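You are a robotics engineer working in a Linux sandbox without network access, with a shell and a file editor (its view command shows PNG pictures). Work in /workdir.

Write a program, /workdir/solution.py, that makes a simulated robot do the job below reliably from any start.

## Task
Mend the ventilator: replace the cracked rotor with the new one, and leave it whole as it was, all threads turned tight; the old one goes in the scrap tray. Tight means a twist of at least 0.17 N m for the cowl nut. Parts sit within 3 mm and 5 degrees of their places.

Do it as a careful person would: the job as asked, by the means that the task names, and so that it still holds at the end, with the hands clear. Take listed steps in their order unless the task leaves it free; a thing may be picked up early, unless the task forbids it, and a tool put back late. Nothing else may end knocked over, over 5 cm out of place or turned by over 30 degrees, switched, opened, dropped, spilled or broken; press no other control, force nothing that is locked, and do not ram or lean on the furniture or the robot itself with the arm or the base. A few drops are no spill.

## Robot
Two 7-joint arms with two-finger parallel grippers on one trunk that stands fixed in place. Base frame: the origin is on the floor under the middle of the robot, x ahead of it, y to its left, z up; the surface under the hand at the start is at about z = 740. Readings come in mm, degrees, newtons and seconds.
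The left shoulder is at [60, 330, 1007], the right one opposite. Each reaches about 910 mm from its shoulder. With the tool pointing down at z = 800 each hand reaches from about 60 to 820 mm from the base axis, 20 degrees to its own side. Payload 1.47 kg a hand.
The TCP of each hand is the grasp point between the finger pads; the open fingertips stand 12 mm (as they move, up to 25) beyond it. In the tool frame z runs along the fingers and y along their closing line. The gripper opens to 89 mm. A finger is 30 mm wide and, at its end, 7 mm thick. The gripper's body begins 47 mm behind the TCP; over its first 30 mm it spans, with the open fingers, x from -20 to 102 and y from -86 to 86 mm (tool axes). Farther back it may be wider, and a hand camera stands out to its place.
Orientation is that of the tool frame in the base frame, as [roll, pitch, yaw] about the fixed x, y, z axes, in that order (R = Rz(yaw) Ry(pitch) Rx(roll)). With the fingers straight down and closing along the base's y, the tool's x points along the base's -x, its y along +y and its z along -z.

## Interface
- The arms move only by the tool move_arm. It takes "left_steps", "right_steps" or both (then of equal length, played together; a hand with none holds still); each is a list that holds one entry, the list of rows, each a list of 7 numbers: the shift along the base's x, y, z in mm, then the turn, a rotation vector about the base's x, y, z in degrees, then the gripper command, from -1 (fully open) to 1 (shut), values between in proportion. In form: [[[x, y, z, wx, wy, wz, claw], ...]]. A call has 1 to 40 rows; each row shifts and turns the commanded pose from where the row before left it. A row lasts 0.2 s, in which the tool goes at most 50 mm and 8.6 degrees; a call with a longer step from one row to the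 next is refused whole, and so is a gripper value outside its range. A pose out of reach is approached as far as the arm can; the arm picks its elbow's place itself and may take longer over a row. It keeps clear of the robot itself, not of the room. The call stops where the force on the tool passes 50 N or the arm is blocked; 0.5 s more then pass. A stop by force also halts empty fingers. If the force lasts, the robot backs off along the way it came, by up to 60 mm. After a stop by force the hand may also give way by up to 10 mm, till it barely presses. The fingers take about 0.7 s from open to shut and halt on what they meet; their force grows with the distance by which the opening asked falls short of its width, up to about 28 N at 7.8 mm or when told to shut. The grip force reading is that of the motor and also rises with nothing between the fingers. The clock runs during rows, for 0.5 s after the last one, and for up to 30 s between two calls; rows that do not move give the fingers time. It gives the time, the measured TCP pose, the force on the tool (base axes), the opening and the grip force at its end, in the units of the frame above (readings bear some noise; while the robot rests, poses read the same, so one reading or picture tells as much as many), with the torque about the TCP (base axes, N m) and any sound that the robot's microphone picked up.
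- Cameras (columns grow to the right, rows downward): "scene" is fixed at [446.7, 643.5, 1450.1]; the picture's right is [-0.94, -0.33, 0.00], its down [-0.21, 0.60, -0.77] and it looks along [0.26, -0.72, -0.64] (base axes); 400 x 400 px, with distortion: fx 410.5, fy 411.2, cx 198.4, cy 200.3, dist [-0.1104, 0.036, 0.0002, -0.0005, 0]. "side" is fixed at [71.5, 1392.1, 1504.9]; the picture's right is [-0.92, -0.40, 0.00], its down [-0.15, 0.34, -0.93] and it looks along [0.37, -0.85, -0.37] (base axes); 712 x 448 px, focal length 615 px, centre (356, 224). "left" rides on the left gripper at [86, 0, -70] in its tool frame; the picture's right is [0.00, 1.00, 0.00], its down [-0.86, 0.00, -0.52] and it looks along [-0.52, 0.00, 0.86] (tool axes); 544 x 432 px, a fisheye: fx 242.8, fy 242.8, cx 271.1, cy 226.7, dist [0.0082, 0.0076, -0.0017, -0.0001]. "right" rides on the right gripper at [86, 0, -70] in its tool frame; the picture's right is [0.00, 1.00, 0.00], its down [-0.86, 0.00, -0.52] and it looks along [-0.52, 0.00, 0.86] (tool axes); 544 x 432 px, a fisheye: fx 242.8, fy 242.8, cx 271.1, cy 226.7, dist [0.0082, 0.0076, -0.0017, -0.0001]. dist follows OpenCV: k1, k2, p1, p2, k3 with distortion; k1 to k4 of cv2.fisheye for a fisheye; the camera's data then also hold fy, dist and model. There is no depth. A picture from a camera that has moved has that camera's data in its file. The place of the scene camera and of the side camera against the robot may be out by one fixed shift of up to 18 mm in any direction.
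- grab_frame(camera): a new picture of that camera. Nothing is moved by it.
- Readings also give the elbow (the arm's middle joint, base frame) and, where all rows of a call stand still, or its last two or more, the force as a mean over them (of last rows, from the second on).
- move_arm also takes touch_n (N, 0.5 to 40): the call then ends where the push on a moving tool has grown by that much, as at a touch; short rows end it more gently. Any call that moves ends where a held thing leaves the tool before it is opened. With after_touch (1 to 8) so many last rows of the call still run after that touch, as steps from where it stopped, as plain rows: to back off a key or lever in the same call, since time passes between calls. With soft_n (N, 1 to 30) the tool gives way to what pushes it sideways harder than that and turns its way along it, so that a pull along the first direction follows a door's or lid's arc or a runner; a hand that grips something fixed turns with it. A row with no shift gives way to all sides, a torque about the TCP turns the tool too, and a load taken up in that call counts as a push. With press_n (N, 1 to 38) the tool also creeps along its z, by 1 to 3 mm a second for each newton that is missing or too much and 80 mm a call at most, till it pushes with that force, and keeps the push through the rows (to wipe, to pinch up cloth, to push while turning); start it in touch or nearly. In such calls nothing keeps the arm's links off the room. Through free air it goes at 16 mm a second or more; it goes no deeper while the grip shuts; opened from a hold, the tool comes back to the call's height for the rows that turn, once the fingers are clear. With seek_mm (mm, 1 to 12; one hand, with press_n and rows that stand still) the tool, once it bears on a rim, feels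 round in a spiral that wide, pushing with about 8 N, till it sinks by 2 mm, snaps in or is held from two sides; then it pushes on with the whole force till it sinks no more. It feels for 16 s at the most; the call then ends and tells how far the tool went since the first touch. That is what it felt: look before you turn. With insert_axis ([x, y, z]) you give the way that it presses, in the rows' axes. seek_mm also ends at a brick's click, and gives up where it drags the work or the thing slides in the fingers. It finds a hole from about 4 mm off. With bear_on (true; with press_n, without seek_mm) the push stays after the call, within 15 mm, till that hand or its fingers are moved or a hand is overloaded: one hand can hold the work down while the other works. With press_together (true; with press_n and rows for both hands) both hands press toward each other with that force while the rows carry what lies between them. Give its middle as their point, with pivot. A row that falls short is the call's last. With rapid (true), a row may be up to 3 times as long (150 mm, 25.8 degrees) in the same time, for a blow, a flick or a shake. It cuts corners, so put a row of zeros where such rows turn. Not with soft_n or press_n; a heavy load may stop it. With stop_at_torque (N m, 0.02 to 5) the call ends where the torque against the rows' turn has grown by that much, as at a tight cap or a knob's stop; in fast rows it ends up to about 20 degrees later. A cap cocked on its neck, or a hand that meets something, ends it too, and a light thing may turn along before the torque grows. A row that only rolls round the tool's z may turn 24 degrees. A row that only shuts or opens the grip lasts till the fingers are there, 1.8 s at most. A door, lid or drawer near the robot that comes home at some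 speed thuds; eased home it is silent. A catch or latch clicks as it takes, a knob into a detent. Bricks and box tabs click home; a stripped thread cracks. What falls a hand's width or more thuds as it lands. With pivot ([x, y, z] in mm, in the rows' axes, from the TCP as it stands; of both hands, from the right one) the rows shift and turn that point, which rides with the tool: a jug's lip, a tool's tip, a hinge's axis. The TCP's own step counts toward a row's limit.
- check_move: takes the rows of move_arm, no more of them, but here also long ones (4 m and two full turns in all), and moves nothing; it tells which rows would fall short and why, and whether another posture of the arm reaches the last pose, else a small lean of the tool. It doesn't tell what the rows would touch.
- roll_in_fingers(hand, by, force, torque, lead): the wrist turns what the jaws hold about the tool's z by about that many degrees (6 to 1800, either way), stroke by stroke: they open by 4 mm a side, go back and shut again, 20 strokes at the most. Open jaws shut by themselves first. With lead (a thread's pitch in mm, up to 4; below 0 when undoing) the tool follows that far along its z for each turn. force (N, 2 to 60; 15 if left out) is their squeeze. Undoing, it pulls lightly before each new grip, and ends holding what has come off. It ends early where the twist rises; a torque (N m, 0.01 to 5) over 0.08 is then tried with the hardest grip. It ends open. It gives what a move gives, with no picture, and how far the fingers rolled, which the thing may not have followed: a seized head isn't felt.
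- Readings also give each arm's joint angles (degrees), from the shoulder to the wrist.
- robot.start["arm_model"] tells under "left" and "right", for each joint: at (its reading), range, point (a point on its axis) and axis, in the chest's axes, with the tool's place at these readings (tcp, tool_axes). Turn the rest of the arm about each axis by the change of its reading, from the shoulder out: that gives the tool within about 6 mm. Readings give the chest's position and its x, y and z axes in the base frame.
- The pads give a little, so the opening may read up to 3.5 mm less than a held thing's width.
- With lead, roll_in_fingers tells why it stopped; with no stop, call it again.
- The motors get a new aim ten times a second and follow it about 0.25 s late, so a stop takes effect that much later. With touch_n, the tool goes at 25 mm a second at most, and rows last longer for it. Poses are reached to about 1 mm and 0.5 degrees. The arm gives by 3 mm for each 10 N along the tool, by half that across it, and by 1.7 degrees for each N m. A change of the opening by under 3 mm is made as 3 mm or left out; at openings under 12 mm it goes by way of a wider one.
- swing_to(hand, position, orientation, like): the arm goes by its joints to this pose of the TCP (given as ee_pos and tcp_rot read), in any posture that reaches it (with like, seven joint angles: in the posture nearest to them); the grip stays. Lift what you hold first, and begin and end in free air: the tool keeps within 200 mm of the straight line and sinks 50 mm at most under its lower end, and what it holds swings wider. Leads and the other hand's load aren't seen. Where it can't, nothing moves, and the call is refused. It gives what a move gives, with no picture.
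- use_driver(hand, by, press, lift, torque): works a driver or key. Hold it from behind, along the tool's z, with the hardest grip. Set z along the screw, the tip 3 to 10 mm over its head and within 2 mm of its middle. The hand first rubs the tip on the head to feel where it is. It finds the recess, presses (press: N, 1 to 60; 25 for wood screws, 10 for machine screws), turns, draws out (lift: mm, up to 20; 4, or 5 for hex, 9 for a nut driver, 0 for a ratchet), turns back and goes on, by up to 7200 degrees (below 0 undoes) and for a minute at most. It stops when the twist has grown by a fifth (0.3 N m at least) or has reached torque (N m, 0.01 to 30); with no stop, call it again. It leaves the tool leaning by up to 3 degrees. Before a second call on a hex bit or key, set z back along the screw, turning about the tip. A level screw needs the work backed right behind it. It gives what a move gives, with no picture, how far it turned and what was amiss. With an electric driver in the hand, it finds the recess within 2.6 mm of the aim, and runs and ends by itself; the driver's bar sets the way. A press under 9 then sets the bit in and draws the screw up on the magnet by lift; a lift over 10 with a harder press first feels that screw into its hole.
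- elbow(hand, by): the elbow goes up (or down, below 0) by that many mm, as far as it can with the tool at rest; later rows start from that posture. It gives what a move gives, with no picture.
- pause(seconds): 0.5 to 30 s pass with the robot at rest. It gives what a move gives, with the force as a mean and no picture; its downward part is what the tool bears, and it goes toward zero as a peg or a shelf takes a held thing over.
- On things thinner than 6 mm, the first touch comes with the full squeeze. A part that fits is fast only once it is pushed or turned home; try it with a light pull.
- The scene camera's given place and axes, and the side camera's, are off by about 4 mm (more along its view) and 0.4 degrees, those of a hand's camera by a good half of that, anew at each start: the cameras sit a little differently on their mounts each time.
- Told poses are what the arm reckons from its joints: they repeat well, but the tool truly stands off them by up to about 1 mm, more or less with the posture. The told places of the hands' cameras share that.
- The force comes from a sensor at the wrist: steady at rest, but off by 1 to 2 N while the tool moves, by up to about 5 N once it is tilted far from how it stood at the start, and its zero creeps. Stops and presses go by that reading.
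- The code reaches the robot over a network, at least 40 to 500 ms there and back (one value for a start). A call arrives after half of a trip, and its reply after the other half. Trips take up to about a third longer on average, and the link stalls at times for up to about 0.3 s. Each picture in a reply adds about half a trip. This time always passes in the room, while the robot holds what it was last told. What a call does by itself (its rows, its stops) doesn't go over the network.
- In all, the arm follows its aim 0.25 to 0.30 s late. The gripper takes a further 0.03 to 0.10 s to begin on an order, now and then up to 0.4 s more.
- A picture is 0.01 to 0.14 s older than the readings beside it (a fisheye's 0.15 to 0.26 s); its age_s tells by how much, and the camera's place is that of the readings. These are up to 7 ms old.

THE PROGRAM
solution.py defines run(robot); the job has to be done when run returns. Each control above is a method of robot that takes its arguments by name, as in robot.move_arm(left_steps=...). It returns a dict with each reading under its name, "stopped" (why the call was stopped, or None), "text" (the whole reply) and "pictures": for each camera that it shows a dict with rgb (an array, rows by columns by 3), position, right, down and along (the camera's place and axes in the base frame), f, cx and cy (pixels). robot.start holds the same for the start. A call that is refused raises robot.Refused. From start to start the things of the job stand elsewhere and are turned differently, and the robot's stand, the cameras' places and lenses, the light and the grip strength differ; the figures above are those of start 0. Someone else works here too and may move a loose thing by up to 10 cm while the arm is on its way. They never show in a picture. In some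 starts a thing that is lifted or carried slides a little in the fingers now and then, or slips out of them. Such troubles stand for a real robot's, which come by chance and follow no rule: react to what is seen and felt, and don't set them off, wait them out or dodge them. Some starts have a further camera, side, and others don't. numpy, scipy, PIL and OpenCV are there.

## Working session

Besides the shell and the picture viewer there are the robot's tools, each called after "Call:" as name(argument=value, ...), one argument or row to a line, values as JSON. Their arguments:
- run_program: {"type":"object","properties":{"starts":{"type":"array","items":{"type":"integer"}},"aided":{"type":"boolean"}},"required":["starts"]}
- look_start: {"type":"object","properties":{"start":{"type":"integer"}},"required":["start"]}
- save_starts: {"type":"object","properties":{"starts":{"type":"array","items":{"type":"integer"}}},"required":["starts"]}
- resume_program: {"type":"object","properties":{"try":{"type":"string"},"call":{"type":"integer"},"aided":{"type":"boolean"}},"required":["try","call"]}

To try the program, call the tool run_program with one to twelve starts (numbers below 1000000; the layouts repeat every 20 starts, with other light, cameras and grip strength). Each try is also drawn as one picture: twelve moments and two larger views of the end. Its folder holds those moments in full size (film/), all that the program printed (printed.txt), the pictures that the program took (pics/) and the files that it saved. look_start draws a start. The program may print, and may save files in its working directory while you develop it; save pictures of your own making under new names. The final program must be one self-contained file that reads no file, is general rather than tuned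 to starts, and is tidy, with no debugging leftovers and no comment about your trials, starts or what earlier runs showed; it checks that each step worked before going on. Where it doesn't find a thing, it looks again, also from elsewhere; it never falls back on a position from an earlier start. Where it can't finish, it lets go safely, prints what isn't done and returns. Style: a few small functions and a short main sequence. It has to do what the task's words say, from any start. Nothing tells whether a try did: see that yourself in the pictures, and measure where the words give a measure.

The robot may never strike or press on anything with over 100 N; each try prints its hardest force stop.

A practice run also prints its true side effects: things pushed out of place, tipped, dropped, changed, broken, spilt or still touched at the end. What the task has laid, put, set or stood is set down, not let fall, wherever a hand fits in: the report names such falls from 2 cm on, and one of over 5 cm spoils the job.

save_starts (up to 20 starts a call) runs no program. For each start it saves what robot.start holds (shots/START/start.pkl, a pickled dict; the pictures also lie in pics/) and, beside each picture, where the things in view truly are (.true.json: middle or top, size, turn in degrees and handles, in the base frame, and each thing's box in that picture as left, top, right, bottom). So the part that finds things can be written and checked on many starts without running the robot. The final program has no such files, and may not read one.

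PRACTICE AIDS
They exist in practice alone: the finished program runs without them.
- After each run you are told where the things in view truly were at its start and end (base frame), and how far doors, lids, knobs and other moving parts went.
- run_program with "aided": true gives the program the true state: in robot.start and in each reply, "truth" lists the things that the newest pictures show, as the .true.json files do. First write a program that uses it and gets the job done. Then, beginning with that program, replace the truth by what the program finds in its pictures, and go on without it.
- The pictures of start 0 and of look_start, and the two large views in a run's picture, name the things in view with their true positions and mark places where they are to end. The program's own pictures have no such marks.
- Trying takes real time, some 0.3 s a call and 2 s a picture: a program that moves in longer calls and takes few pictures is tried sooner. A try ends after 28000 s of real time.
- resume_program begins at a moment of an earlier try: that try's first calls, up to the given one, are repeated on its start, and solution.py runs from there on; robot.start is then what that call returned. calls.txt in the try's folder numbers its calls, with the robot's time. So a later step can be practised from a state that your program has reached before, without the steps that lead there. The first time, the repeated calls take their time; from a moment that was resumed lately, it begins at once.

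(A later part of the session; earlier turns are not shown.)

Call:
run_program(
  starts=[280,285,299],
  aided=true,
)

```text
start 280: the program ran to its end; ended at 1201 s after 690 calls; force stops 0; side effects: none; picture: runs/061_start280/film.png
truly, at the start (base frame, mm): vent base middle [623.0, 43.0, 771.0], turned -109.0 degrees; fly screen middle [623.0, 43.0, 768.0], turned -109.0 degrees; vent cowl middle [623.0, 43.0, 795.0], turned -109.0 degrees; rotor middle [576.0, -215.0, 751.0], turned 24.0 degrees; cowl nut middle [644.0, 104.0, 803.0], turned -109.0 degrees; cowl nut middle [602.0, -18.0, 803.0], turned -109.0 degrees; scrap top [745.0, -210.0, 744.0], turned -90.0 degrees; scrap tray middle [745.0, -210.0, 757.0], turned -90.0 degrees
truly, at the end (base frame, mm): vent base middle [623.0, 44.0, 771.0], turned -109.0 degrees; fly screen middle [623.0, 44.0, 768.0], turned -109.0 degrees; vent cowl middle [623.0, 43.0, 795.0], turned -109.0 degrees; rotor middle [622.0, 43.0, 777.0], turned 6.0 degrees; cowl nut middle [644.0, 104.0, 803.0], turned -140.0 degrees; cowl nut middle [603.0, -17.0, 803.0], turned -124.0 degrees; cracked rotor middle [749.0, -210.0, 755.0], turned -71.0 degrees; scrap top [745.0, -210.0, 744.0], turned -90.0 degrees
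262 put old in the scrap tray: the fingers missed old
445 screw the nuts on tight: the nut does not take the thread

start 285: the program ran to its end; ended at 1127 s after 661 calls; force stops 0; side effects: none; picture: runs/061_start285/film.png
truly, at the start (base frame, mm): vent base middle [622.0, 249.0, 771.0], turned -86.0 degrees; fly screen middle [622.0, 249.0, 768.0], turned -86.0 degrees; vent cowl middle [622.0, 249.0, 795.0], turned -86.0 degrees; rotor middle [402.0, 104.0, 751.0], turned 132.0 degrees; cowl nut middle [617.0, 313.0, 803.0], turned -86.0 degrees; cowl nut middle [626.0, 186.0, 803.0], turned -86.0 degrees; scrap top [595.0, -160.0, 744.0], turned -90.0 degrees; scrap tray middle [595.0, -160.0, 757.0], turned -90.0 degrees; vent leaflet middle [845.0, 254.0, 873.0], turned -94.0 degrees
truly, at the end (base frame, mm): vent base middle [621.0, 249.0, 771.0], turned -86.0 degrees; fly screen middle [622.0, 250.0, 768.0], turned -86.0 degrees; vent cowl middle [622.0, 249.0, 795.0], turned -86.0 degrees; rotor middle [622.0, 249.0, 777.0], turned 138.0 degrees; cowl nut middle [617.0, 313.0, 803.0], turned -82.0 degrees; cowl nut middle [626.0, 186.0, 803.0], turned -155.0 degrees; cracked rotor middle [600.0, -161.0, 755.0], turned -65.0 degrees; scrap top [595.0, -160.0, 744.0], turned -90.0 degrees
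416 screw the nuts on tight: the nut does not take the thread

start 299: the program ran to its end; ended at 1247 s after 690 calls; force stops 0; side effects: none; picture: runs/061_start299/film.png
truly, at the start (base frame, mm): vent base middle [689.0, 155.0, 771.0], turned -125.0 degrees; fly screen middle [689.0, 155.0, 768.0], turned -125.0 degrees; vent cowl middle [689.0, 155.0, 795.0], turned -125.0 degrees; rotor middle [522.0, -59.0, 751.0], turned -105.0 degrees; cowl nut middle [726.0, 207.0, 803.0], turned -125.0 degrees; cowl nut middle [652.0, 103.0, 803.0], turned -125.0 degrees; scrap top [695.0, -260.0, 744.0], turned -90.0 degrees; scrap tray middle [695.0, -260.0, 757.0], turned -90.0 degrees; vent leaflet middle [944.0, 181.0, 873.0], turned -91.0 degrees
truly, at the end (base frame, mm): vent base middle [690.0, 155.0, 771.0], turned -125.0 degrees; fly screen middle [690.0, 155.0, 768.0], turned -125.0 degrees; vent cowl middle [689.0, 155.0, 795.0], turned -125.0 degrees; rotor middle [691.0, 156.0, 777.0], turned -141.0 degrees; cowl nut middle [727.0, 208.0, 803.0], turned -151.0 degrees; cowl nut middle [653.0, 103.0, 803.0], turned 99.0 degrees; cracked rotor middle [696.0, -259.0, 755.0], turned -57.0 degrees; scrap top [695.0, -260.0, 744.0], turned -90.0 degrees; scrap tray middle [695.0, -260.0, 757.0], turned -90.0 degrees
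267 put old in the scrap tray: the fingers missed old
420 screw the nuts on tight: the nut does not take the thread
472 screw the nuts on tight: the nut does not take the thread
```

```bash
cd /workdir && cp main.py dev/main_v10.py && cp main.py solution.py && python3 -c "import solution" && grep -n -i -E "truth|pickle|open\(|print\(" solution.py; python3 -m pyflakes solution.py 2>/dev/null
```

```text
1103:            print(f"Trying to {title}: {trouble}")
1112:            print("Not done:", "; ".join(title for title, _ in STEPS[number:]))
```

Call:
run_program(
  starts=[6400,17421,28442,39463,40484,51505,62526,73547,84568,95589],
  aided=false,
)

```text
start 6400: the program ran to its end; ended at 1241 s after 616 calls; force stops 0; side effects: none; picture: runs/062_start6400/film.png
truly, at the start (base frame, mm): vent base middle [623.0, 43.0, 771.0], turned -109.0 degrees; fly screen middle [623.0, 43.0, 768.0], turned -109.0 degrees; vent cowl middle [623.0, 43.0, 795.0], turned -109.0 degrees; rotor middle [576.0, -215.0, 751.0], turned 24.0 degrees; cowl nut middle [644.0, 104.0, 803.0], turned -109.0 degrees; cowl nut middle [602.0, -18.0, 803.0], turned -109.0 degrees; scrap top [745.0, -210.0, 744.0], turned -90.0 degrees
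truly, at the end (base frame, mm): vent base middle [623.0, 44.0, 771.0], turned -109.0 degrees; fly screen middle [622.0, 45.0, 768.0], turned -109.0 degrees; vent cowl middle [623.0, 44.0, 795.0], turned -109.0 degrees; rotor middle [622.0, 44.0, 777.0], turned 2.0 degrees; cowl nut middle [644.0, 104.0, 803.0], turned -100.0 degrees; cowl nut middle [602.0, -17.0, 803.0], turned -126.0 degrees; cracked rotor middle [746.0, -209.0, 755.0], turned -69.0 degrees; scrap top [745.0, -210.0, 744.0], turned -90.0 degrees

start 17421: the program ran to its end; ended at 1033 s after 576 calls; force stops 0; side effects: none; picture: runs/062_start17421/film.png
truly, at the start (base frame, mm): vent base middle [538.0, 156.0, 771.0], turned -62.0 degrees; fly screen middle [538.0, 156.0, 768.0], turned -62.0 degrees; vent cowl middle [538.0, 156.0, 795.0], turned -62.0 degrees; rotor middle [548.0, -162.0, 751.0], turned -36.0 degrees; cowl nut middle [508.0, 212.0, 803.0], turned -62.0 degrees; cowl nut middle [569.0, 100.0, 803.0], turned -62.0 degrees; scrap top [695.0, -210.0, 744.0], turned -90.0 degrees; scrap tray middle [695.0, -210.0, 757.0], turned -90.0 degrees
truly, at the end (base frame, mm): vent base middle [539.0, 156.0, 771.0], turned -61.0 degrees; fly screen middle [539.0, 155.0, 768.0], turned -65.0 degrees; vent cowl middle [539.0, 156.0, 795.0], turned -62.0 degrees; rotor middle [538.0, 156.0, 777.0], turned -14.0 degrees; cowl nut middle [508.0, 212.0, 803.0], turned -62.0 degrees; cowl nut middle [570.0, 100.0, 803.0], turned -82.0 degrees; cracked rotor middle [695.0, -209.0, 755.0], turned -57.0 degrees; scrap top [695.0, -210.0, 744.0], turned -90.0 degrees

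start 28442: the program ran to its end; ended at 1304 s after 629 calls; force stops 0; side effects: none; picture: runs/062_start28442/film.png
truly, at the start (base frame, mm): vent base middle [542.0, 186.0, 771.0], turned -138.0 degrees; fly screen middle [542.0, 186.0, 768.0], turned -138.0 degrees; vent cowl middle [542.0, 186.0, 795.0], turned -138.0 degrees; rotor middle [566.0, -20.0, 751.0], turned -91.0 degrees; cowl nut middle [590.0, 229.0, 803.0], turned -138.0 degrees; cowl nut middle [495.0, 144.0, 803.0], turned -138.0 degrees; scrap top [645.0, -210.0, 744.0], turned -90.0 degrees; scrap tray middle [645.0, -210.0, 757.0], turned -90.0 degrees
truly, at the end (base frame, mm): vent base middle [542.0, 187.0, 771.0], turned -137.0 degrees; fly screen middle [543.0, 187.0, 768.0], turned -138.0 degrees; vent cowl middle [542.0, 187.0, 795.0], turned -138.0 degrees; rotor middle [543.0, 187.0, 777.0], turned -153.0 degrees; cowl nut middle [589.0, 230.0, 803.0], turned -138.0 degrees; cowl nut middle [495.0, 143.0, 803.0], turned -157.0 degrees; cracked rotor middle [647.0, -210.0, 755.0], turned -58.0 degrees; scrap top [645.0, -210.0, 744.0], turned -90.0 degrees; scrap tray middle [645.0, -210.0, 757.0], turned -90.0 degrees
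Trying to put the cowl on: the fingers missed the cowl

start 39463: the program ran to its end; ended at 1201 s after 621 calls; force stops 0; side effects: none; picture: runs/062_start39463/film.png
truly, at the start (base frame, mm): vent base middle [460.0, 295.0, 771.0], turned -84.0 degrees; fly screen middle [460.0, 295.0, 768.0], turned -84.0 degrees; vent cowl middle [460.0, 295.0, 795.0], turned -84.0 degrees; rotor middle [431.0, 62.0, 751.0], turned -22.0 degrees; cowl nut middle [454.0, 358.0, 803.0], turned -84.0 degrees; cowl nut middle [467.0, 231.0, 803.0], turned -84.0 degrees; scrap top [607.0, 13.0, 744.0], turned 33.0 degrees; scrap tray middle [607.0, 13.0, 757.0], turned 33.0 degrees; vent leaflet middle [846.0, 158.0, 873.0], turned -84.0 degrees
truly, at the end (base frame, mm): vent base middle [462.0, 294.0, 771.0], turned -84.0 degrees; fly screen middle [461.0, 295.0, 768.0], turned -84.0 degrees; vent cowl middle [462.0, 295.0, 795.0], turned -83.0 degrees; rotor middle [461.0, 295.0, 777.0], turned -29.0 degrees; cowl nut middle [455.0, 358.0, 803.0], turned -96.0 degrees; cowl nut middle [469.0, 231.0, 803.0], turned 168.0 degrees; cracked rotor middle [607.0, 13.0, 755.0], turned -46.0 degrees; scrap top [607.0, 13.0, 744.0], turned 32.0 degrees

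start 40484: the program ran to its end; ended at 1084 s after 605 calls; force stops 0; side effects: none; picture: runs/062_start40484/film.png
truly, at the start (base frame, mm): vent base middle [539.0, 174.0, 771.0], turned -115.0 degrees; fly screen middle [539.0, 174.0, 768.0], turned -115.0 degrees; vent cowl middle [539.0, 174.0, 795.0], turned -115.0 degrees; rotor middle [394.0, -21.0, 751.0], turned -78.0 degrees; cowl nut middle [565.0, 233.0, 803.0], turned -115.0 degrees; cowl nut middle [512.0, 116.0, 803.0], turned -115.0 degrees; scrap top [595.0, -160.0, 744.0], turned -90.0 degrees; scrap tray middle [595.0, -160.0, 757.0], turned -90.0 degrees
truly, at the end (base frame, mm): vent base middle [539.0, 176.0, 771.0], turned -114.0 degrees; fly screen middle [538.0, 174.0, 768.0], turned -115.0 degrees; vent cowl middle [539.0, 175.0, 795.0], turned -115.0 degrees; rotor middle [539.0, 177.0, 777.0], turned -99.0 degrees; cowl nut middle [565.0, 234.0, 803.0], turned -110.0 degrees; cowl nut middle [512.0, 117.0, 803.0], turned -141.0 degrees; cracked rotor middle [594.0, -159.0, 755.0], turned -61.0 degrees; scrap top [595.0, -160.0, 744.0], turned -90.0 degrees

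start 51505: the program ran to its end; ended at 1123 s after 628 calls; force stops 0; side effects: none; picture: runs/062_start51505/film.png
truly, at the start (base frame, mm): vent base middle [622.0, 249.0, 771.0], turned -86.0 degrees; fly screen middle [622.0, 249.0, 768.0], turned -86.0 degrees; vent cowl middle [622.0, 249.0, 795.0], turned -86.0 degrees; rotor middle [402.0, 104.0, 751.0], turned 132.0 degrees; cowl nut middle [617.0, 313.0, 803.0], turned -86.0 degrees; cowl nut middle [626.0, 186.0, 803.0], turned -86.0 degrees; scrap top [595.0, -160.0, 744.0], turned -90.0 degrees; scrap tray middle [595.0, -160.0, 757.0], turned -90.0 degrees
truly, at the end (base frame, mm): vent base middle [622.0, 249.0, 771.0], turned -86.0 degrees; fly screen middle [623.0, 249.0, 768.0], turned -86.0 degrees; vent cowl middle [622.0, 249.0, 795.0], turned -86.0 degrees; rotor middle [623.0, 248.0, 777.0], turned 137.0 degrees; cowl nut middle [618.0, 313.0, 803.0], turned -82.0 degrees; cowl nut middle [627.0, 185.0, 803.0], turned -100.0 degrees; cracked rotor middle [599.0, -160.0, 755.0], turned -65.0 degrees; scrap top [595.0, -160.0, 744.0], turned -90.0 degrees
Trying to put the cowl on: the fingers missed the cowl

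start 62526: the program ran to its end; ended at 1318 s after 638 calls; force stops 0; side effects: none; picture: runs/062_start62526/film.png
truly, at the start (base frame, mm): vent base middle [573.0, 138.0, 771.0], turned -101.0 degrees; fly screen middle [573.0, 138.0, 768.0], turned -101.0 degrees; vent cowl middle [573.0, 138.0, 795.0], turned -101.0 degrees; rotor middle [678.0, -29.0, 751.0], turned 80.0 degrees; cowl nut middle [585.0, 200.0, 803.0], turned -101.0 degrees; cowl nut middle [561.0, 75.0, 803.0], turned -101.0 degrees; scrap top [510.0, -162.0, 744.0], turned -167.0 degrees; scrap tray middle [510.0, -162.0, 757.0], turned -167.0 degrees
truly, at the end (base frame, mm): vent base middle [573.0, 138.0, 771.0], turned -101.0 degrees; fly screen middle [572.0, 139.0, 768.0], turned -101.0 degrees; vent cowl middle [573.0, 138.0, 795.0], turned -100.0 degrees; rotor middle [572.0, 137.0, 777.0], turned 55.0 degrees; cowl nut middle [585.0, 201.0, 803.0], turned -104.0 degrees; cowl nut middle [561.0, 75.0, 803.0], turned -127.0 degrees; cracked rotor middle [510.0, -161.0, 755.0], turned -58.0 degrees; scrap top [510.0, -162.0, 744.0], turned -167.0 degrees; scrap tray middle [510.0, -162.0, 757.0], turned -167.0 degrees

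start 73547: the program ran to its end; ended at 1055 s after 604 calls; force stops 0; side effects: none; picture: runs/062_start73547/film.png
truly, at the start (base frame, mm): vent base middle [523.0, 172.0, 771.0], turned -89.0 degrees; fly screen middle [523.0, 172.0, 768.0], turned -89.0 degrees; vent cowl middle [523.0, 172.0, 795.0], turned -89.0 degrees; rotor middle [315.0, -182.0, 751.0], turned 148.0 degrees; cowl nut middle [522.0, 236.0, 803.0], turned -89.0 degrees; cowl nut middle [524.0, 108.0, 803.0], turned -89.0 degrees; scrap top [493.0, -87.0, 744.0], turned 118.0 degrees; scrap tray middle [493.0, -87.0, 757.0], turned 118.0 degrees; vent leaflet middle [779.0, 231.0, 873.0], turned -105.0 degrees
truly, at the end (base frame, mm): vent base middle [523.0, 173.0, 771.0], turned -89.0 degrees; fly screen middle [522.0, 174.0, 768.0], turned -89.0 degrees; vent cowl middle [522.0, 173.0, 795.0], turned -88.0 degrees; rotor middle [524.0, 173.0, 777.0], turned 161.0 degrees; cowl nut middle [521.0, 237.0, 803.0], turned -90.0 degrees; cowl nut middle [524.0, 109.0, 803.0], turned -129.0 degrees; cracked rotor middle [493.0, -86.0, 755.0], turned -58.0 degrees; scrap top [493.0, -87.0, 744.0], turned 118.0 degrees

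start 84568: the program ran to its end; ended at 1191 s after 616 calls; force stops 0; side effects: none; picture: runs/062_start84568/film.png
truly, at the start (base frame, mm): vent base middle [523.0, 249.0, 771.0], turned -136.0 degrees; fly screen middle [523.0, 249.0, 768.0], turned -136.0 degrees; vent cowl middle [523.0, 249.0, 795.0], turned -136.0 degrees; rotor middle [469.0, -9.0, 751.0], turned 15.0 degrees; cowl nut middle [569.0, 294.0, 803.0], turned -136.0 degrees; cowl nut middle [477.0, 205.0, 803.0], turned -136.0 degrees; scrap top [595.0, -160.0, 744.0], turned -90.0 degrees; scrap tray middle [595.0, -160.0, 757.0], turned -90.0 degrees
truly, at the end (base frame, mm): vent base middle [524.0, 250.0, 771.0], turned -137.0 degrees; fly screen middle [523.0, 250.0, 768.0], turned -136.0 degrees; vent cowl middle [523.0, 250.0, 795.0], turned -137.0 degrees; rotor middle [523.0, 251.0, 777.0], turned -40.0 degrees; cowl nut middle [570.0, 294.0, 803.0], turned -139.0 degrees; cowl nut middle [477.0, 206.0, 803.0], turned -158.0 degrees; cracked rotor middle [593.0, -159.0, 755.0], turned -50.0 degrees; scrap top [595.0, -160.0, 744.0], turned -90.0 degrees

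start 95589: the program ran to its end; ended at 1154 s after 620 calls; force stops 0; side effects: none; picture: runs/062_start95589/film.png
truly, at the start (base frame, mm): vent base middle [637.0, 221.0, 771.0], turned -108.0 degrees; fly screen middle [637.0, 221.0, 768.0], turned -108.0 degrees; vent cowl middle [637.0, 221.0, 795.0], turned -108.0 degrees; rotor middle [475.0, 7.0, 751.0], turned -118.0 degrees; cowl nut middle [657.0, 282.0, 803.0], turned -108.0 degrees; cowl nut middle [618.0, 160.0, 803.0], turned -108.0 degrees; scrap top [695.0, -110.0, 744.0], turned -90.0 degrees
truly, at the end (base frame, mm): vent base middle [637.0, 222.0, 771.0], turned -108.0 degrees; fly screen middle [636.0, 223.0, 768.0], turned -108.0 degrees; vent cowl middle [637.0, 222.0, 795.0], turned -108.0 degrees; rotor middle [638.0, 223.0, 777.0], turned -138.0 degrees; cowl nut middle [657.0, 283.0, 803.0], turned -97.0 degrees; cowl nut middle [617.0, 161.0, 803.0], turned -121.0 degrees; cracked rotor middle [697.0, -109.0, 755.0], turned -61.0 degrees; scrap top [695.0, -110.0, 744.0], turned -90.0 degrees
Trying to put the cowl on: the fingers missed the cowl
```

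Call:
run_program(
  starts=[106610,217631,328652,439673,540694,651715,762736,873757,984778,995799],
  aided=false,
)

```text
start 106610: the program ran to its end; ended at 1092 s after 618 calls; force stops 0; side effects: none; picture: runs/063_start106610/film.png
truly, at the start (base frame, mm): vent base middle [637.0, 180.0, 771.0], turned -11.0 degrees; fly screen middle [637.0, 180.0, 768.0], turned -11.0 degrees; vent cowl middle [637.0, 180.0, 795.0], turned -11.0 degrees; rotor middle [670.0, -20.0, 751.0], turned 118.0 degrees; cowl nut middle [574.0, 192.0, 803.0], turned -11.0 degrees; cowl nut middle [700.0, 168.0, 803.0], turned -11.0 degrees; scrap top [745.0, -210.0, 744.0], turned -90.0 degrees; scrap tray middle [745.0, -210.0, 757.0], turned -90.0 degrees
truly, at the end (base frame, mm): vent base middle [638.0, 180.0, 771.0], turned -11.0 degrees; fly screen middle [639.0, 181.0, 768.0], turned -13.0 degrees; vent cowl middle [637.0, 180.0, 795.0], turned -11.0 degrees; rotor middle [639.0, 179.0, 777.0], turned 132.0 degrees; cowl nut middle [575.0, 192.0, 803.0], turned -147.0 degrees; cowl nut middle [701.0, 168.0, 803.0], turned -29.0 degrees; cracked rotor middle [743.0, -209.0, 755.0], turned -58.0 degrees; scrap top [745.0, -210.0, 744.0], turned -90.0 degrees

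start 217631: the program ran to its end; ended at 1172 s after 591 calls; force stops 0; side effects: none; picture: runs/063_start217631/film.png
truly, at the start (base frame, mm): vent base middle [442.0, 226.0, 771.0], turned -103.0 degrees; fly screen middle [442.0, 226.0, 768.0], turned -103.0 degrees; vent cowl middle [442.0, 226.0, 795.0], turned -103.0 degrees; rotor middle [614.0, 121.0, 751.0], turned -78.0 degrees; cowl nut middle [456.0, 289.0, 803.0], turned -103.0 degrees; cowl nut middle [428.0, 164.0, 803.0], turned -103.0 degrees; scrap top [595.0, -60.0, 744.0], turned -90.0 degrees; scrap tray middle [595.0, -60.0, 757.0], turned -90.0 degrees
truly, at the end (base frame, mm): vent base middle [442.0, 227.0, 771.0], turned -103.0 degrees; fly screen middle [441.0, 226.0, 768.0], turned -103.0 degrees; vent cowl middle [442.0, 226.0, 795.0], turned -103.0 degrees; rotor middle [443.0, 228.0, 777.0], turned -128.0 degrees; cowl nut middle [456.0, 290.0, 803.0], turned -119.0 degrees; cowl nut middle [428.0, 165.0, 803.0], turned -159.0 degrees; cracked rotor middle [595.0, -61.0, 755.0], turned -47.0 degrees; scrap top [595.0, -60.0, 744.0], turned -90.0 degrees

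start 328652: the program ran to its end; ended at 1310 s after 637 calls; force stops 0; side effects: none; picture: runs/063_start328652/film.png
truly, at the start (base frame, mm): vent base middle [707.0, 35.0, 771.0], turned -78.0 degrees; fly screen middle [707.0, 35.0, 768.0], turned -78.0 degrees; vent cowl middle [707.0, 35.0, 795.0], turned -78.0 degrees; rotor middle [559.0, -185.0, 751.0], turned 135.0 degrees; cowl nut middle [693.0, 97.0, 803.0], turned -78.0 degrees; cowl nut middle [720.0, -28.0, 803.0], turned -78.0 degrees; scrap top [712.0, -179.0, 744.0], turned -94.0 degrees; scrap tray middle [712.0, -179.0, 757.0], turned -94.0 degrees
truly, at the end (base frame, mm): vent base middle [706.0, 36.0, 771.0], turned -77.0 degrees; fly screen middle [706.0, 36.0, 768.0], turned -77.0 degrees; vent cowl middle [706.0, 35.0, 795.0], turned -77.0 degrees; rotor middle [707.0, 35.0, 777.0], turned 139.0 degrees; cowl nut middle [692.0, 98.0, 803.0], turned -72.0 degrees; cowl nut middle [720.0, -27.0, 803.0], turned -95.0 degrees; cracked rotor middle [713.0, -178.0, 755.0], turned -68.0 degrees; scrap top [712.0, -179.0, 744.0], turned -94.0 degrees

start 439673: the program ran to its end; ended at 1109 s after 603 calls; force stops 0; side effects: none; picture: runs/063_start439673/film.png
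truly, at the start (base frame, mm): vent base middle [552.0, 177.0, 771.0], turned -128.0 degrees; fly screen middle [552.0, 177.0, 768.0], turned -128.0 degrees; vent cowl middle [552.0, 177.0, 795.0], turned -128.0 degrees; rotor middle [430.0, -100.0, 751.0], turned -104.0 degrees; cowl nut middle [591.0, 228.0, 803.0], turned -128.0 degrees; cowl nut middle [512.0, 127.0, 803.0], turned -128.0 degrees; scrap top [595.0, -110.0, 744.0], turned -90.0 degrees; scrap tray middle [595.0, -110.0, 757.0], turned -90.0 degrees
truly, at the end (base frame, mm): vent base middle [552.0, 177.0, 771.0], turned -127.0 degrees; fly screen middle [552.0, 177.0, 768.0], turned -129.0 degrees; vent cowl middle [552.0, 178.0, 795.0], turned -127.0 degrees; rotor middle [553.0, 177.0, 777.0], turned -140.0 degrees; cowl nut middle [591.0, 228.0, 803.0], turned -111.0 degrees; cowl nut middle [513.0, 126.0, 803.0], turned -140.0 degrees; cracked rotor middle [595.0, -109.0, 755.0], turned -60.0 degrees; scrap top [595.0, -110.0, 744.0], turned -90.0 degrees

start 540694: the program ran to its end; ended at 1376 s after 632 calls; force stops 0; side effects: none; picture: runs/063_start540694/film.png
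truly, at the start (base frame, mm): vent base middle [578.0, 146.0, 771.0], turned -30.0 degrees; fly screen middle [578.0, 146.0, 768.0], turned -30.0 degrees; vent cowl middle [578.0, 146.0, 795.0], turned -30.0 degrees; rotor middle [437.0, -138.0, 751.0], turned -127.0 degrees; cowl nut middle [523.0, 178.0, 803.0], turned -30.0 degrees; cowl nut middle [633.0, 113.0, 803.0], turned -30.0 degrees; scrap top [595.0, -260.0, 744.0], turned -90.0 degrees; scrap tray middle [595.0, -260.0, 757.0], turned -90.0 degrees; vent leaflet middle [854.0, 40.0, 873.0], turned -86.0 degrees
truly, at the end (base frame, mm): vent base middle [578.0, 146.0, 771.0], turned -30.0 degrees; fly screen middle [577.0, 146.0, 768.0], turned -30.0 degrees; vent cowl middle [578.0, 146.0, 795.0], turned -30.0 degrees; rotor middle [578.0, 146.0, 777.0], turned -60.0 degrees; cowl nut middle [523.0, 177.0, 803.0], turned -18.0 degrees; cowl nut middle [634.0, 114.0, 803.0], turned -59.0 degrees; cracked rotor middle [597.0, -260.0, 755.0], turned -59.0 degrees; scrap top [595.0, -260.0, 744.0], turned -90.0 degrees; scrap tray middle [595.0, -260.0, 757.0], turned -90.0 degrees
Trying to press the new rotor on: the fingers missed the new rotor

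start 651715: the program ran to its end; ended at 1340 s after 665 calls; force stops 0; side effects: none; picture: runs/063_start651715/film.png
truly, at the start (base frame, mm): vent base middle [558.0, 234.0, 771.0], turned -97.0 degrees; fly screen middle [558.0, 234.0, 768.0], turned -97.0 degrees; vent cowl middle [558.0, 234.0, 795.0], turned -97.0 degrees; rotor middle [739.0, 77.0, 751.0], turned 110.0 degrees; cowl nut middle [566.0, 298.0, 803.0], turned -97.0 degrees; cowl nut middle [550.0, 171.0, 803.0], turned -97.0 degrees; scrap top [658.0, -116.0, 744.0], turned 36.0 degrees; scrap tray middle [658.0, -116.0, 757.0], turned 36.0 degrees
truly, at the end (base frame, mm): vent base middle [559.0, 235.0, 771.0], turned -97.0 degrees; fly screen middle [558.0, 234.0, 768.0], turned -97.0 degrees; vent cowl middle [559.0, 235.0, 795.0], turned -97.0 degrees; rotor middle [558.0, 234.0, 777.0], turned 84.0 degrees; cowl nut middle [566.0, 299.0, 803.0], turned -173.0 degrees; cowl nut middle [551.0, 172.0, 803.0], turned -137.0 degrees; cracked rotor middle [658.0, -115.0, 755.0], turned -53.0 degrees; scrap top [658.0, -116.0, 744.0], turned 36.0 degrees
Trying to screw the nuts on tight: the nut does not take the thread

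start 762736: the program ran to its end; ended at 1082 s after 597 calls; force stops 0; side effects: none; picture: runs/063_start762736/film.png
truly, at the start (base frame, mm): vent base middle [526.0, 158.0, 771.0], turned -60.0 degrees; fly screen middle [526.0, 158.0, 768.0], turned -60.0 degrees; vent cowl middle [526.0, 158.0, 795.0], turned -60.0 degrees; rotor middle [414.0, -102.0, 751.0], turned -147.0 degrees; cowl nut middle [494.0, 214.0, 803.0], turned -60.0 degrees; cowl nut middle [559.0, 103.0, 803.0], turned -60.0 degrees; scrap top [565.0, -95.0, 744.0], turned -93.0 degrees; scrap tray middle [565.0, -95.0, 757.0], turned -93.0 degrees
truly, at the end (base frame, mm): vent base middle [526.0, 159.0, 771.0], turned -60.0 degrees; fly screen middle [527.0, 159.0, 768.0], turned -56.0 degrees; vent cowl middle [526.0, 159.0, 795.0], turned -60.0 degrees; rotor middle [526.0, 160.0, 777.0], turned -119.0 degrees; cowl nut middle [494.0, 214.0, 803.0], turned -53.0 degrees; cowl nut middle [558.0, 104.0, 803.0], turned -90.0 degrees; cracked rotor middle [566.0, -93.0, 755.0], turned -58.0 degrees; scrap top [565.0, -95.0, 744.0], turned -93.0 degrees

start 873757: the program ran to its end; ended at 1176 s after 645 calls; force stops 0; side effects: none; picture: runs/063_start873757/film.png
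truly, at the start (base frame, mm): vent base middle [581.0, 165.0, 771.0], turned -71.0 degrees; fly screen middle [581.0, 165.0, 768.0], turned -71.0 degrees; vent cowl middle [581.0, 165.0, 795.0], turned -71.0 degrees; rotor middle [544.0, -44.0, 751.0], turned -38.0 degrees; cowl nut middle [560.0, 226.0, 803.0], turned -71.0 degrees; cowl nut middle [603.0, 105.0, 803.0], turned -71.0 degrees; scrap top [546.0, -208.0, 744.0], turned -156.0 degrees; scrap tray middle [546.0, -208.0, 757.0], turned -156.0 degrees; vent leaflet middle [815.0, -39.0, 873.0], turned -92.0 degrees
truly, at the end (base frame, mm): vent base middle [582.0, 165.0, 771.0], turned -70.0 degrees; fly screen middle [582.0, 165.0, 768.0], turned -70.0 degrees; vent cowl middle [581.0, 165.0, 795.0], turned -71.0 degrees; rotor middle [581.0, 166.0, 777.0], turned -31.0 degrees; cowl nut middle [560.0, 225.0, 803.0], turned -72.0 degrees; cowl nut middle [603.0, 105.0, 803.0], turned -87.0 degrees; cracked rotor middle [549.0, -208.0, 755.0], turned -56.0 degrees; scrap top [546.0, -208.0, 744.0], turned -156.0 degrees; scrap tray middle [546.0, -208.0, 757.0], turned -156.0 degrees

start 984778: the program ran to its end; ended at 1267 s after 637 calls; force stops 0; side effects: none; picture: runs/063_start984778/film.png
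truly, at the start (base frame, mm): vent base middle [578.0, 43.0, 771.0], turned -85.0 degrees; fly screen middle [578.0, 43.0, 768.0], turned -85.0 degrees; vent cowl middle [578.0, 43.0, 795.0], turned -85.0 degrees; rotor middle [468.0, -165.0, 751.0], turned -85.0 degrees; cowl nut middle [572.0, 106.0, 803.0], turned -85.0 degrees; cowl nut middle [584.0, -21.0, 803.0], turned -85.0 degrees; scrap top [595.0, -260.0, 744.0], turned -90.0 degrees; scrap tray middle [595.0, -260.0, 757.0], turned -90.0 degrees; vent leaflet middle [830.0, 196.0, 873.0], turned -87.0 degrees
truly, at the end (base frame, mm): vent base middle [577.0, 42.0, 771.0], turned -84.0 degrees; fly screen middle [577.0, 42.0, 768.0], turned -84.0 degrees; vent cowl middle [577.0, 42.0, 795.0], turned -84.0 degrees; rotor middle [577.0, 43.0, 777.0], turned -85.0 degrees; cowl nut middle [571.0, 106.0, 803.0], turned -72.0 degrees; cowl nut middle [584.0, -22.0, 803.0], turned -88.0 degrees; cracked rotor middle [597.0, -259.0, 755.0], turned -68.0 degrees; scrap top [595.0, -260.0, 744.0], turned -90.0 degrees; scrap tray middle [595.0, -260.0, 757.0], turned -90.0 degrees
Trying to press the new rotor on: the fingers missed the new rotor

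start 995799: the program ran to its end; ended at 1151 s after 616 calls; force stops 0; side effects: none; picture: runs/063_start995799/film.png
truly, at the start (base frame, mm): vent base middle [689.0, 155.0, 771.0], turned -125.0 degrees; fly screen middle [689.0, 155.0, 768.0], turned -125.0 degrees; vent cowl middle [689.0, 155.0, 795.0], turned -125.0 degrees; rotor middle [522.0, -59.0, 751.0], turned -105.0 degrees; cowl nut middle [726.0, 207.0, 803.0], turned -125.0 degrees; cowl nut middle [652.0, 103.0, 803.0], turned -125.0 degrees; scrap top [695.0, -260.0, 744.0], turned -90.0 degrees; scrap tray middle [695.0, -260.0, 757.0], turned -90.0 degrees
truly, at the end (base frame, mm): vent base middle [690.0, 156.0, 771.0], turned -125.0 degrees; fly screen middle [690.0, 155.0, 768.0], turned -128.0 degrees; vent cowl middle [690.0, 155.0, 795.0], turned -126.0 degrees; rotor middle [691.0, 157.0, 777.0], turned -142.0 degrees; cowl nut middle [727.0, 208.0, 803.0], turned -133.0 degrees; cowl nut middle [653.0, 104.0, 803.0], turned -140.0 degrees; cracked rotor middle [696.0, -260.0, 755.0], turned -64.0 degrees; scrap top [695.0, -260.0, 744.0], turned -90.0 degrees; scrap tray middle [695.0, -260.0, 757.0], turned -90.0 degrees
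```

View /workdir/runs/063_start651715/film.png

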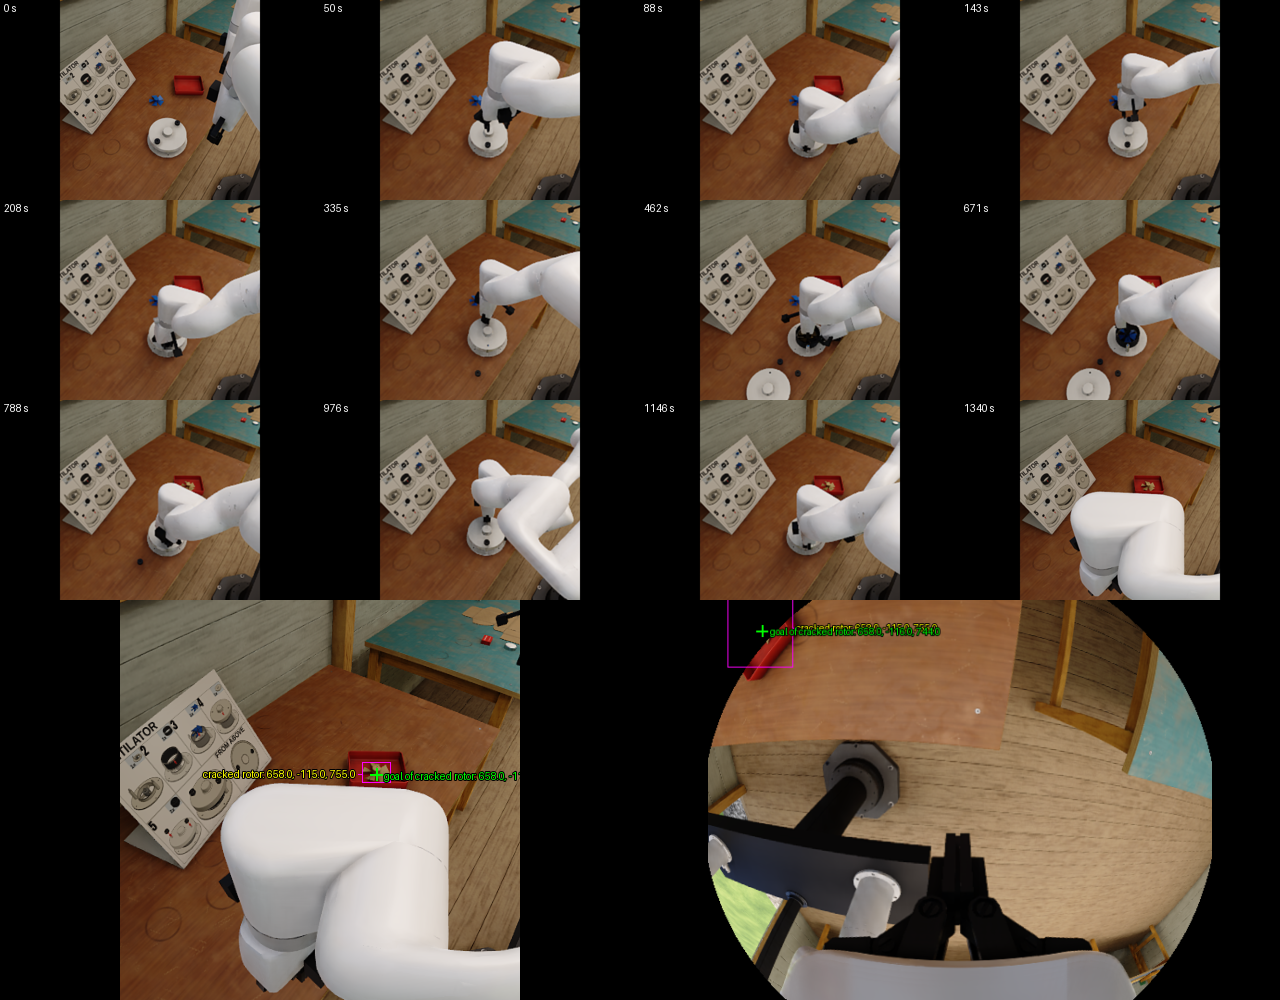

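```bash
cd /workdir && cmp solution.py runs/063_start651715/solution.py && cmp solution.py main.py && echo same && cat runs/06[23]_*/printed.txt | sort | uniq -c
```

```text
same
      2 Trying to press the new rotor on: the fingers missed the new rotor
      3 Trying to put the cowl on: the fingers missed the cowl
      1 Trying to screw the nuts on tight: the nut does not take the thread
```

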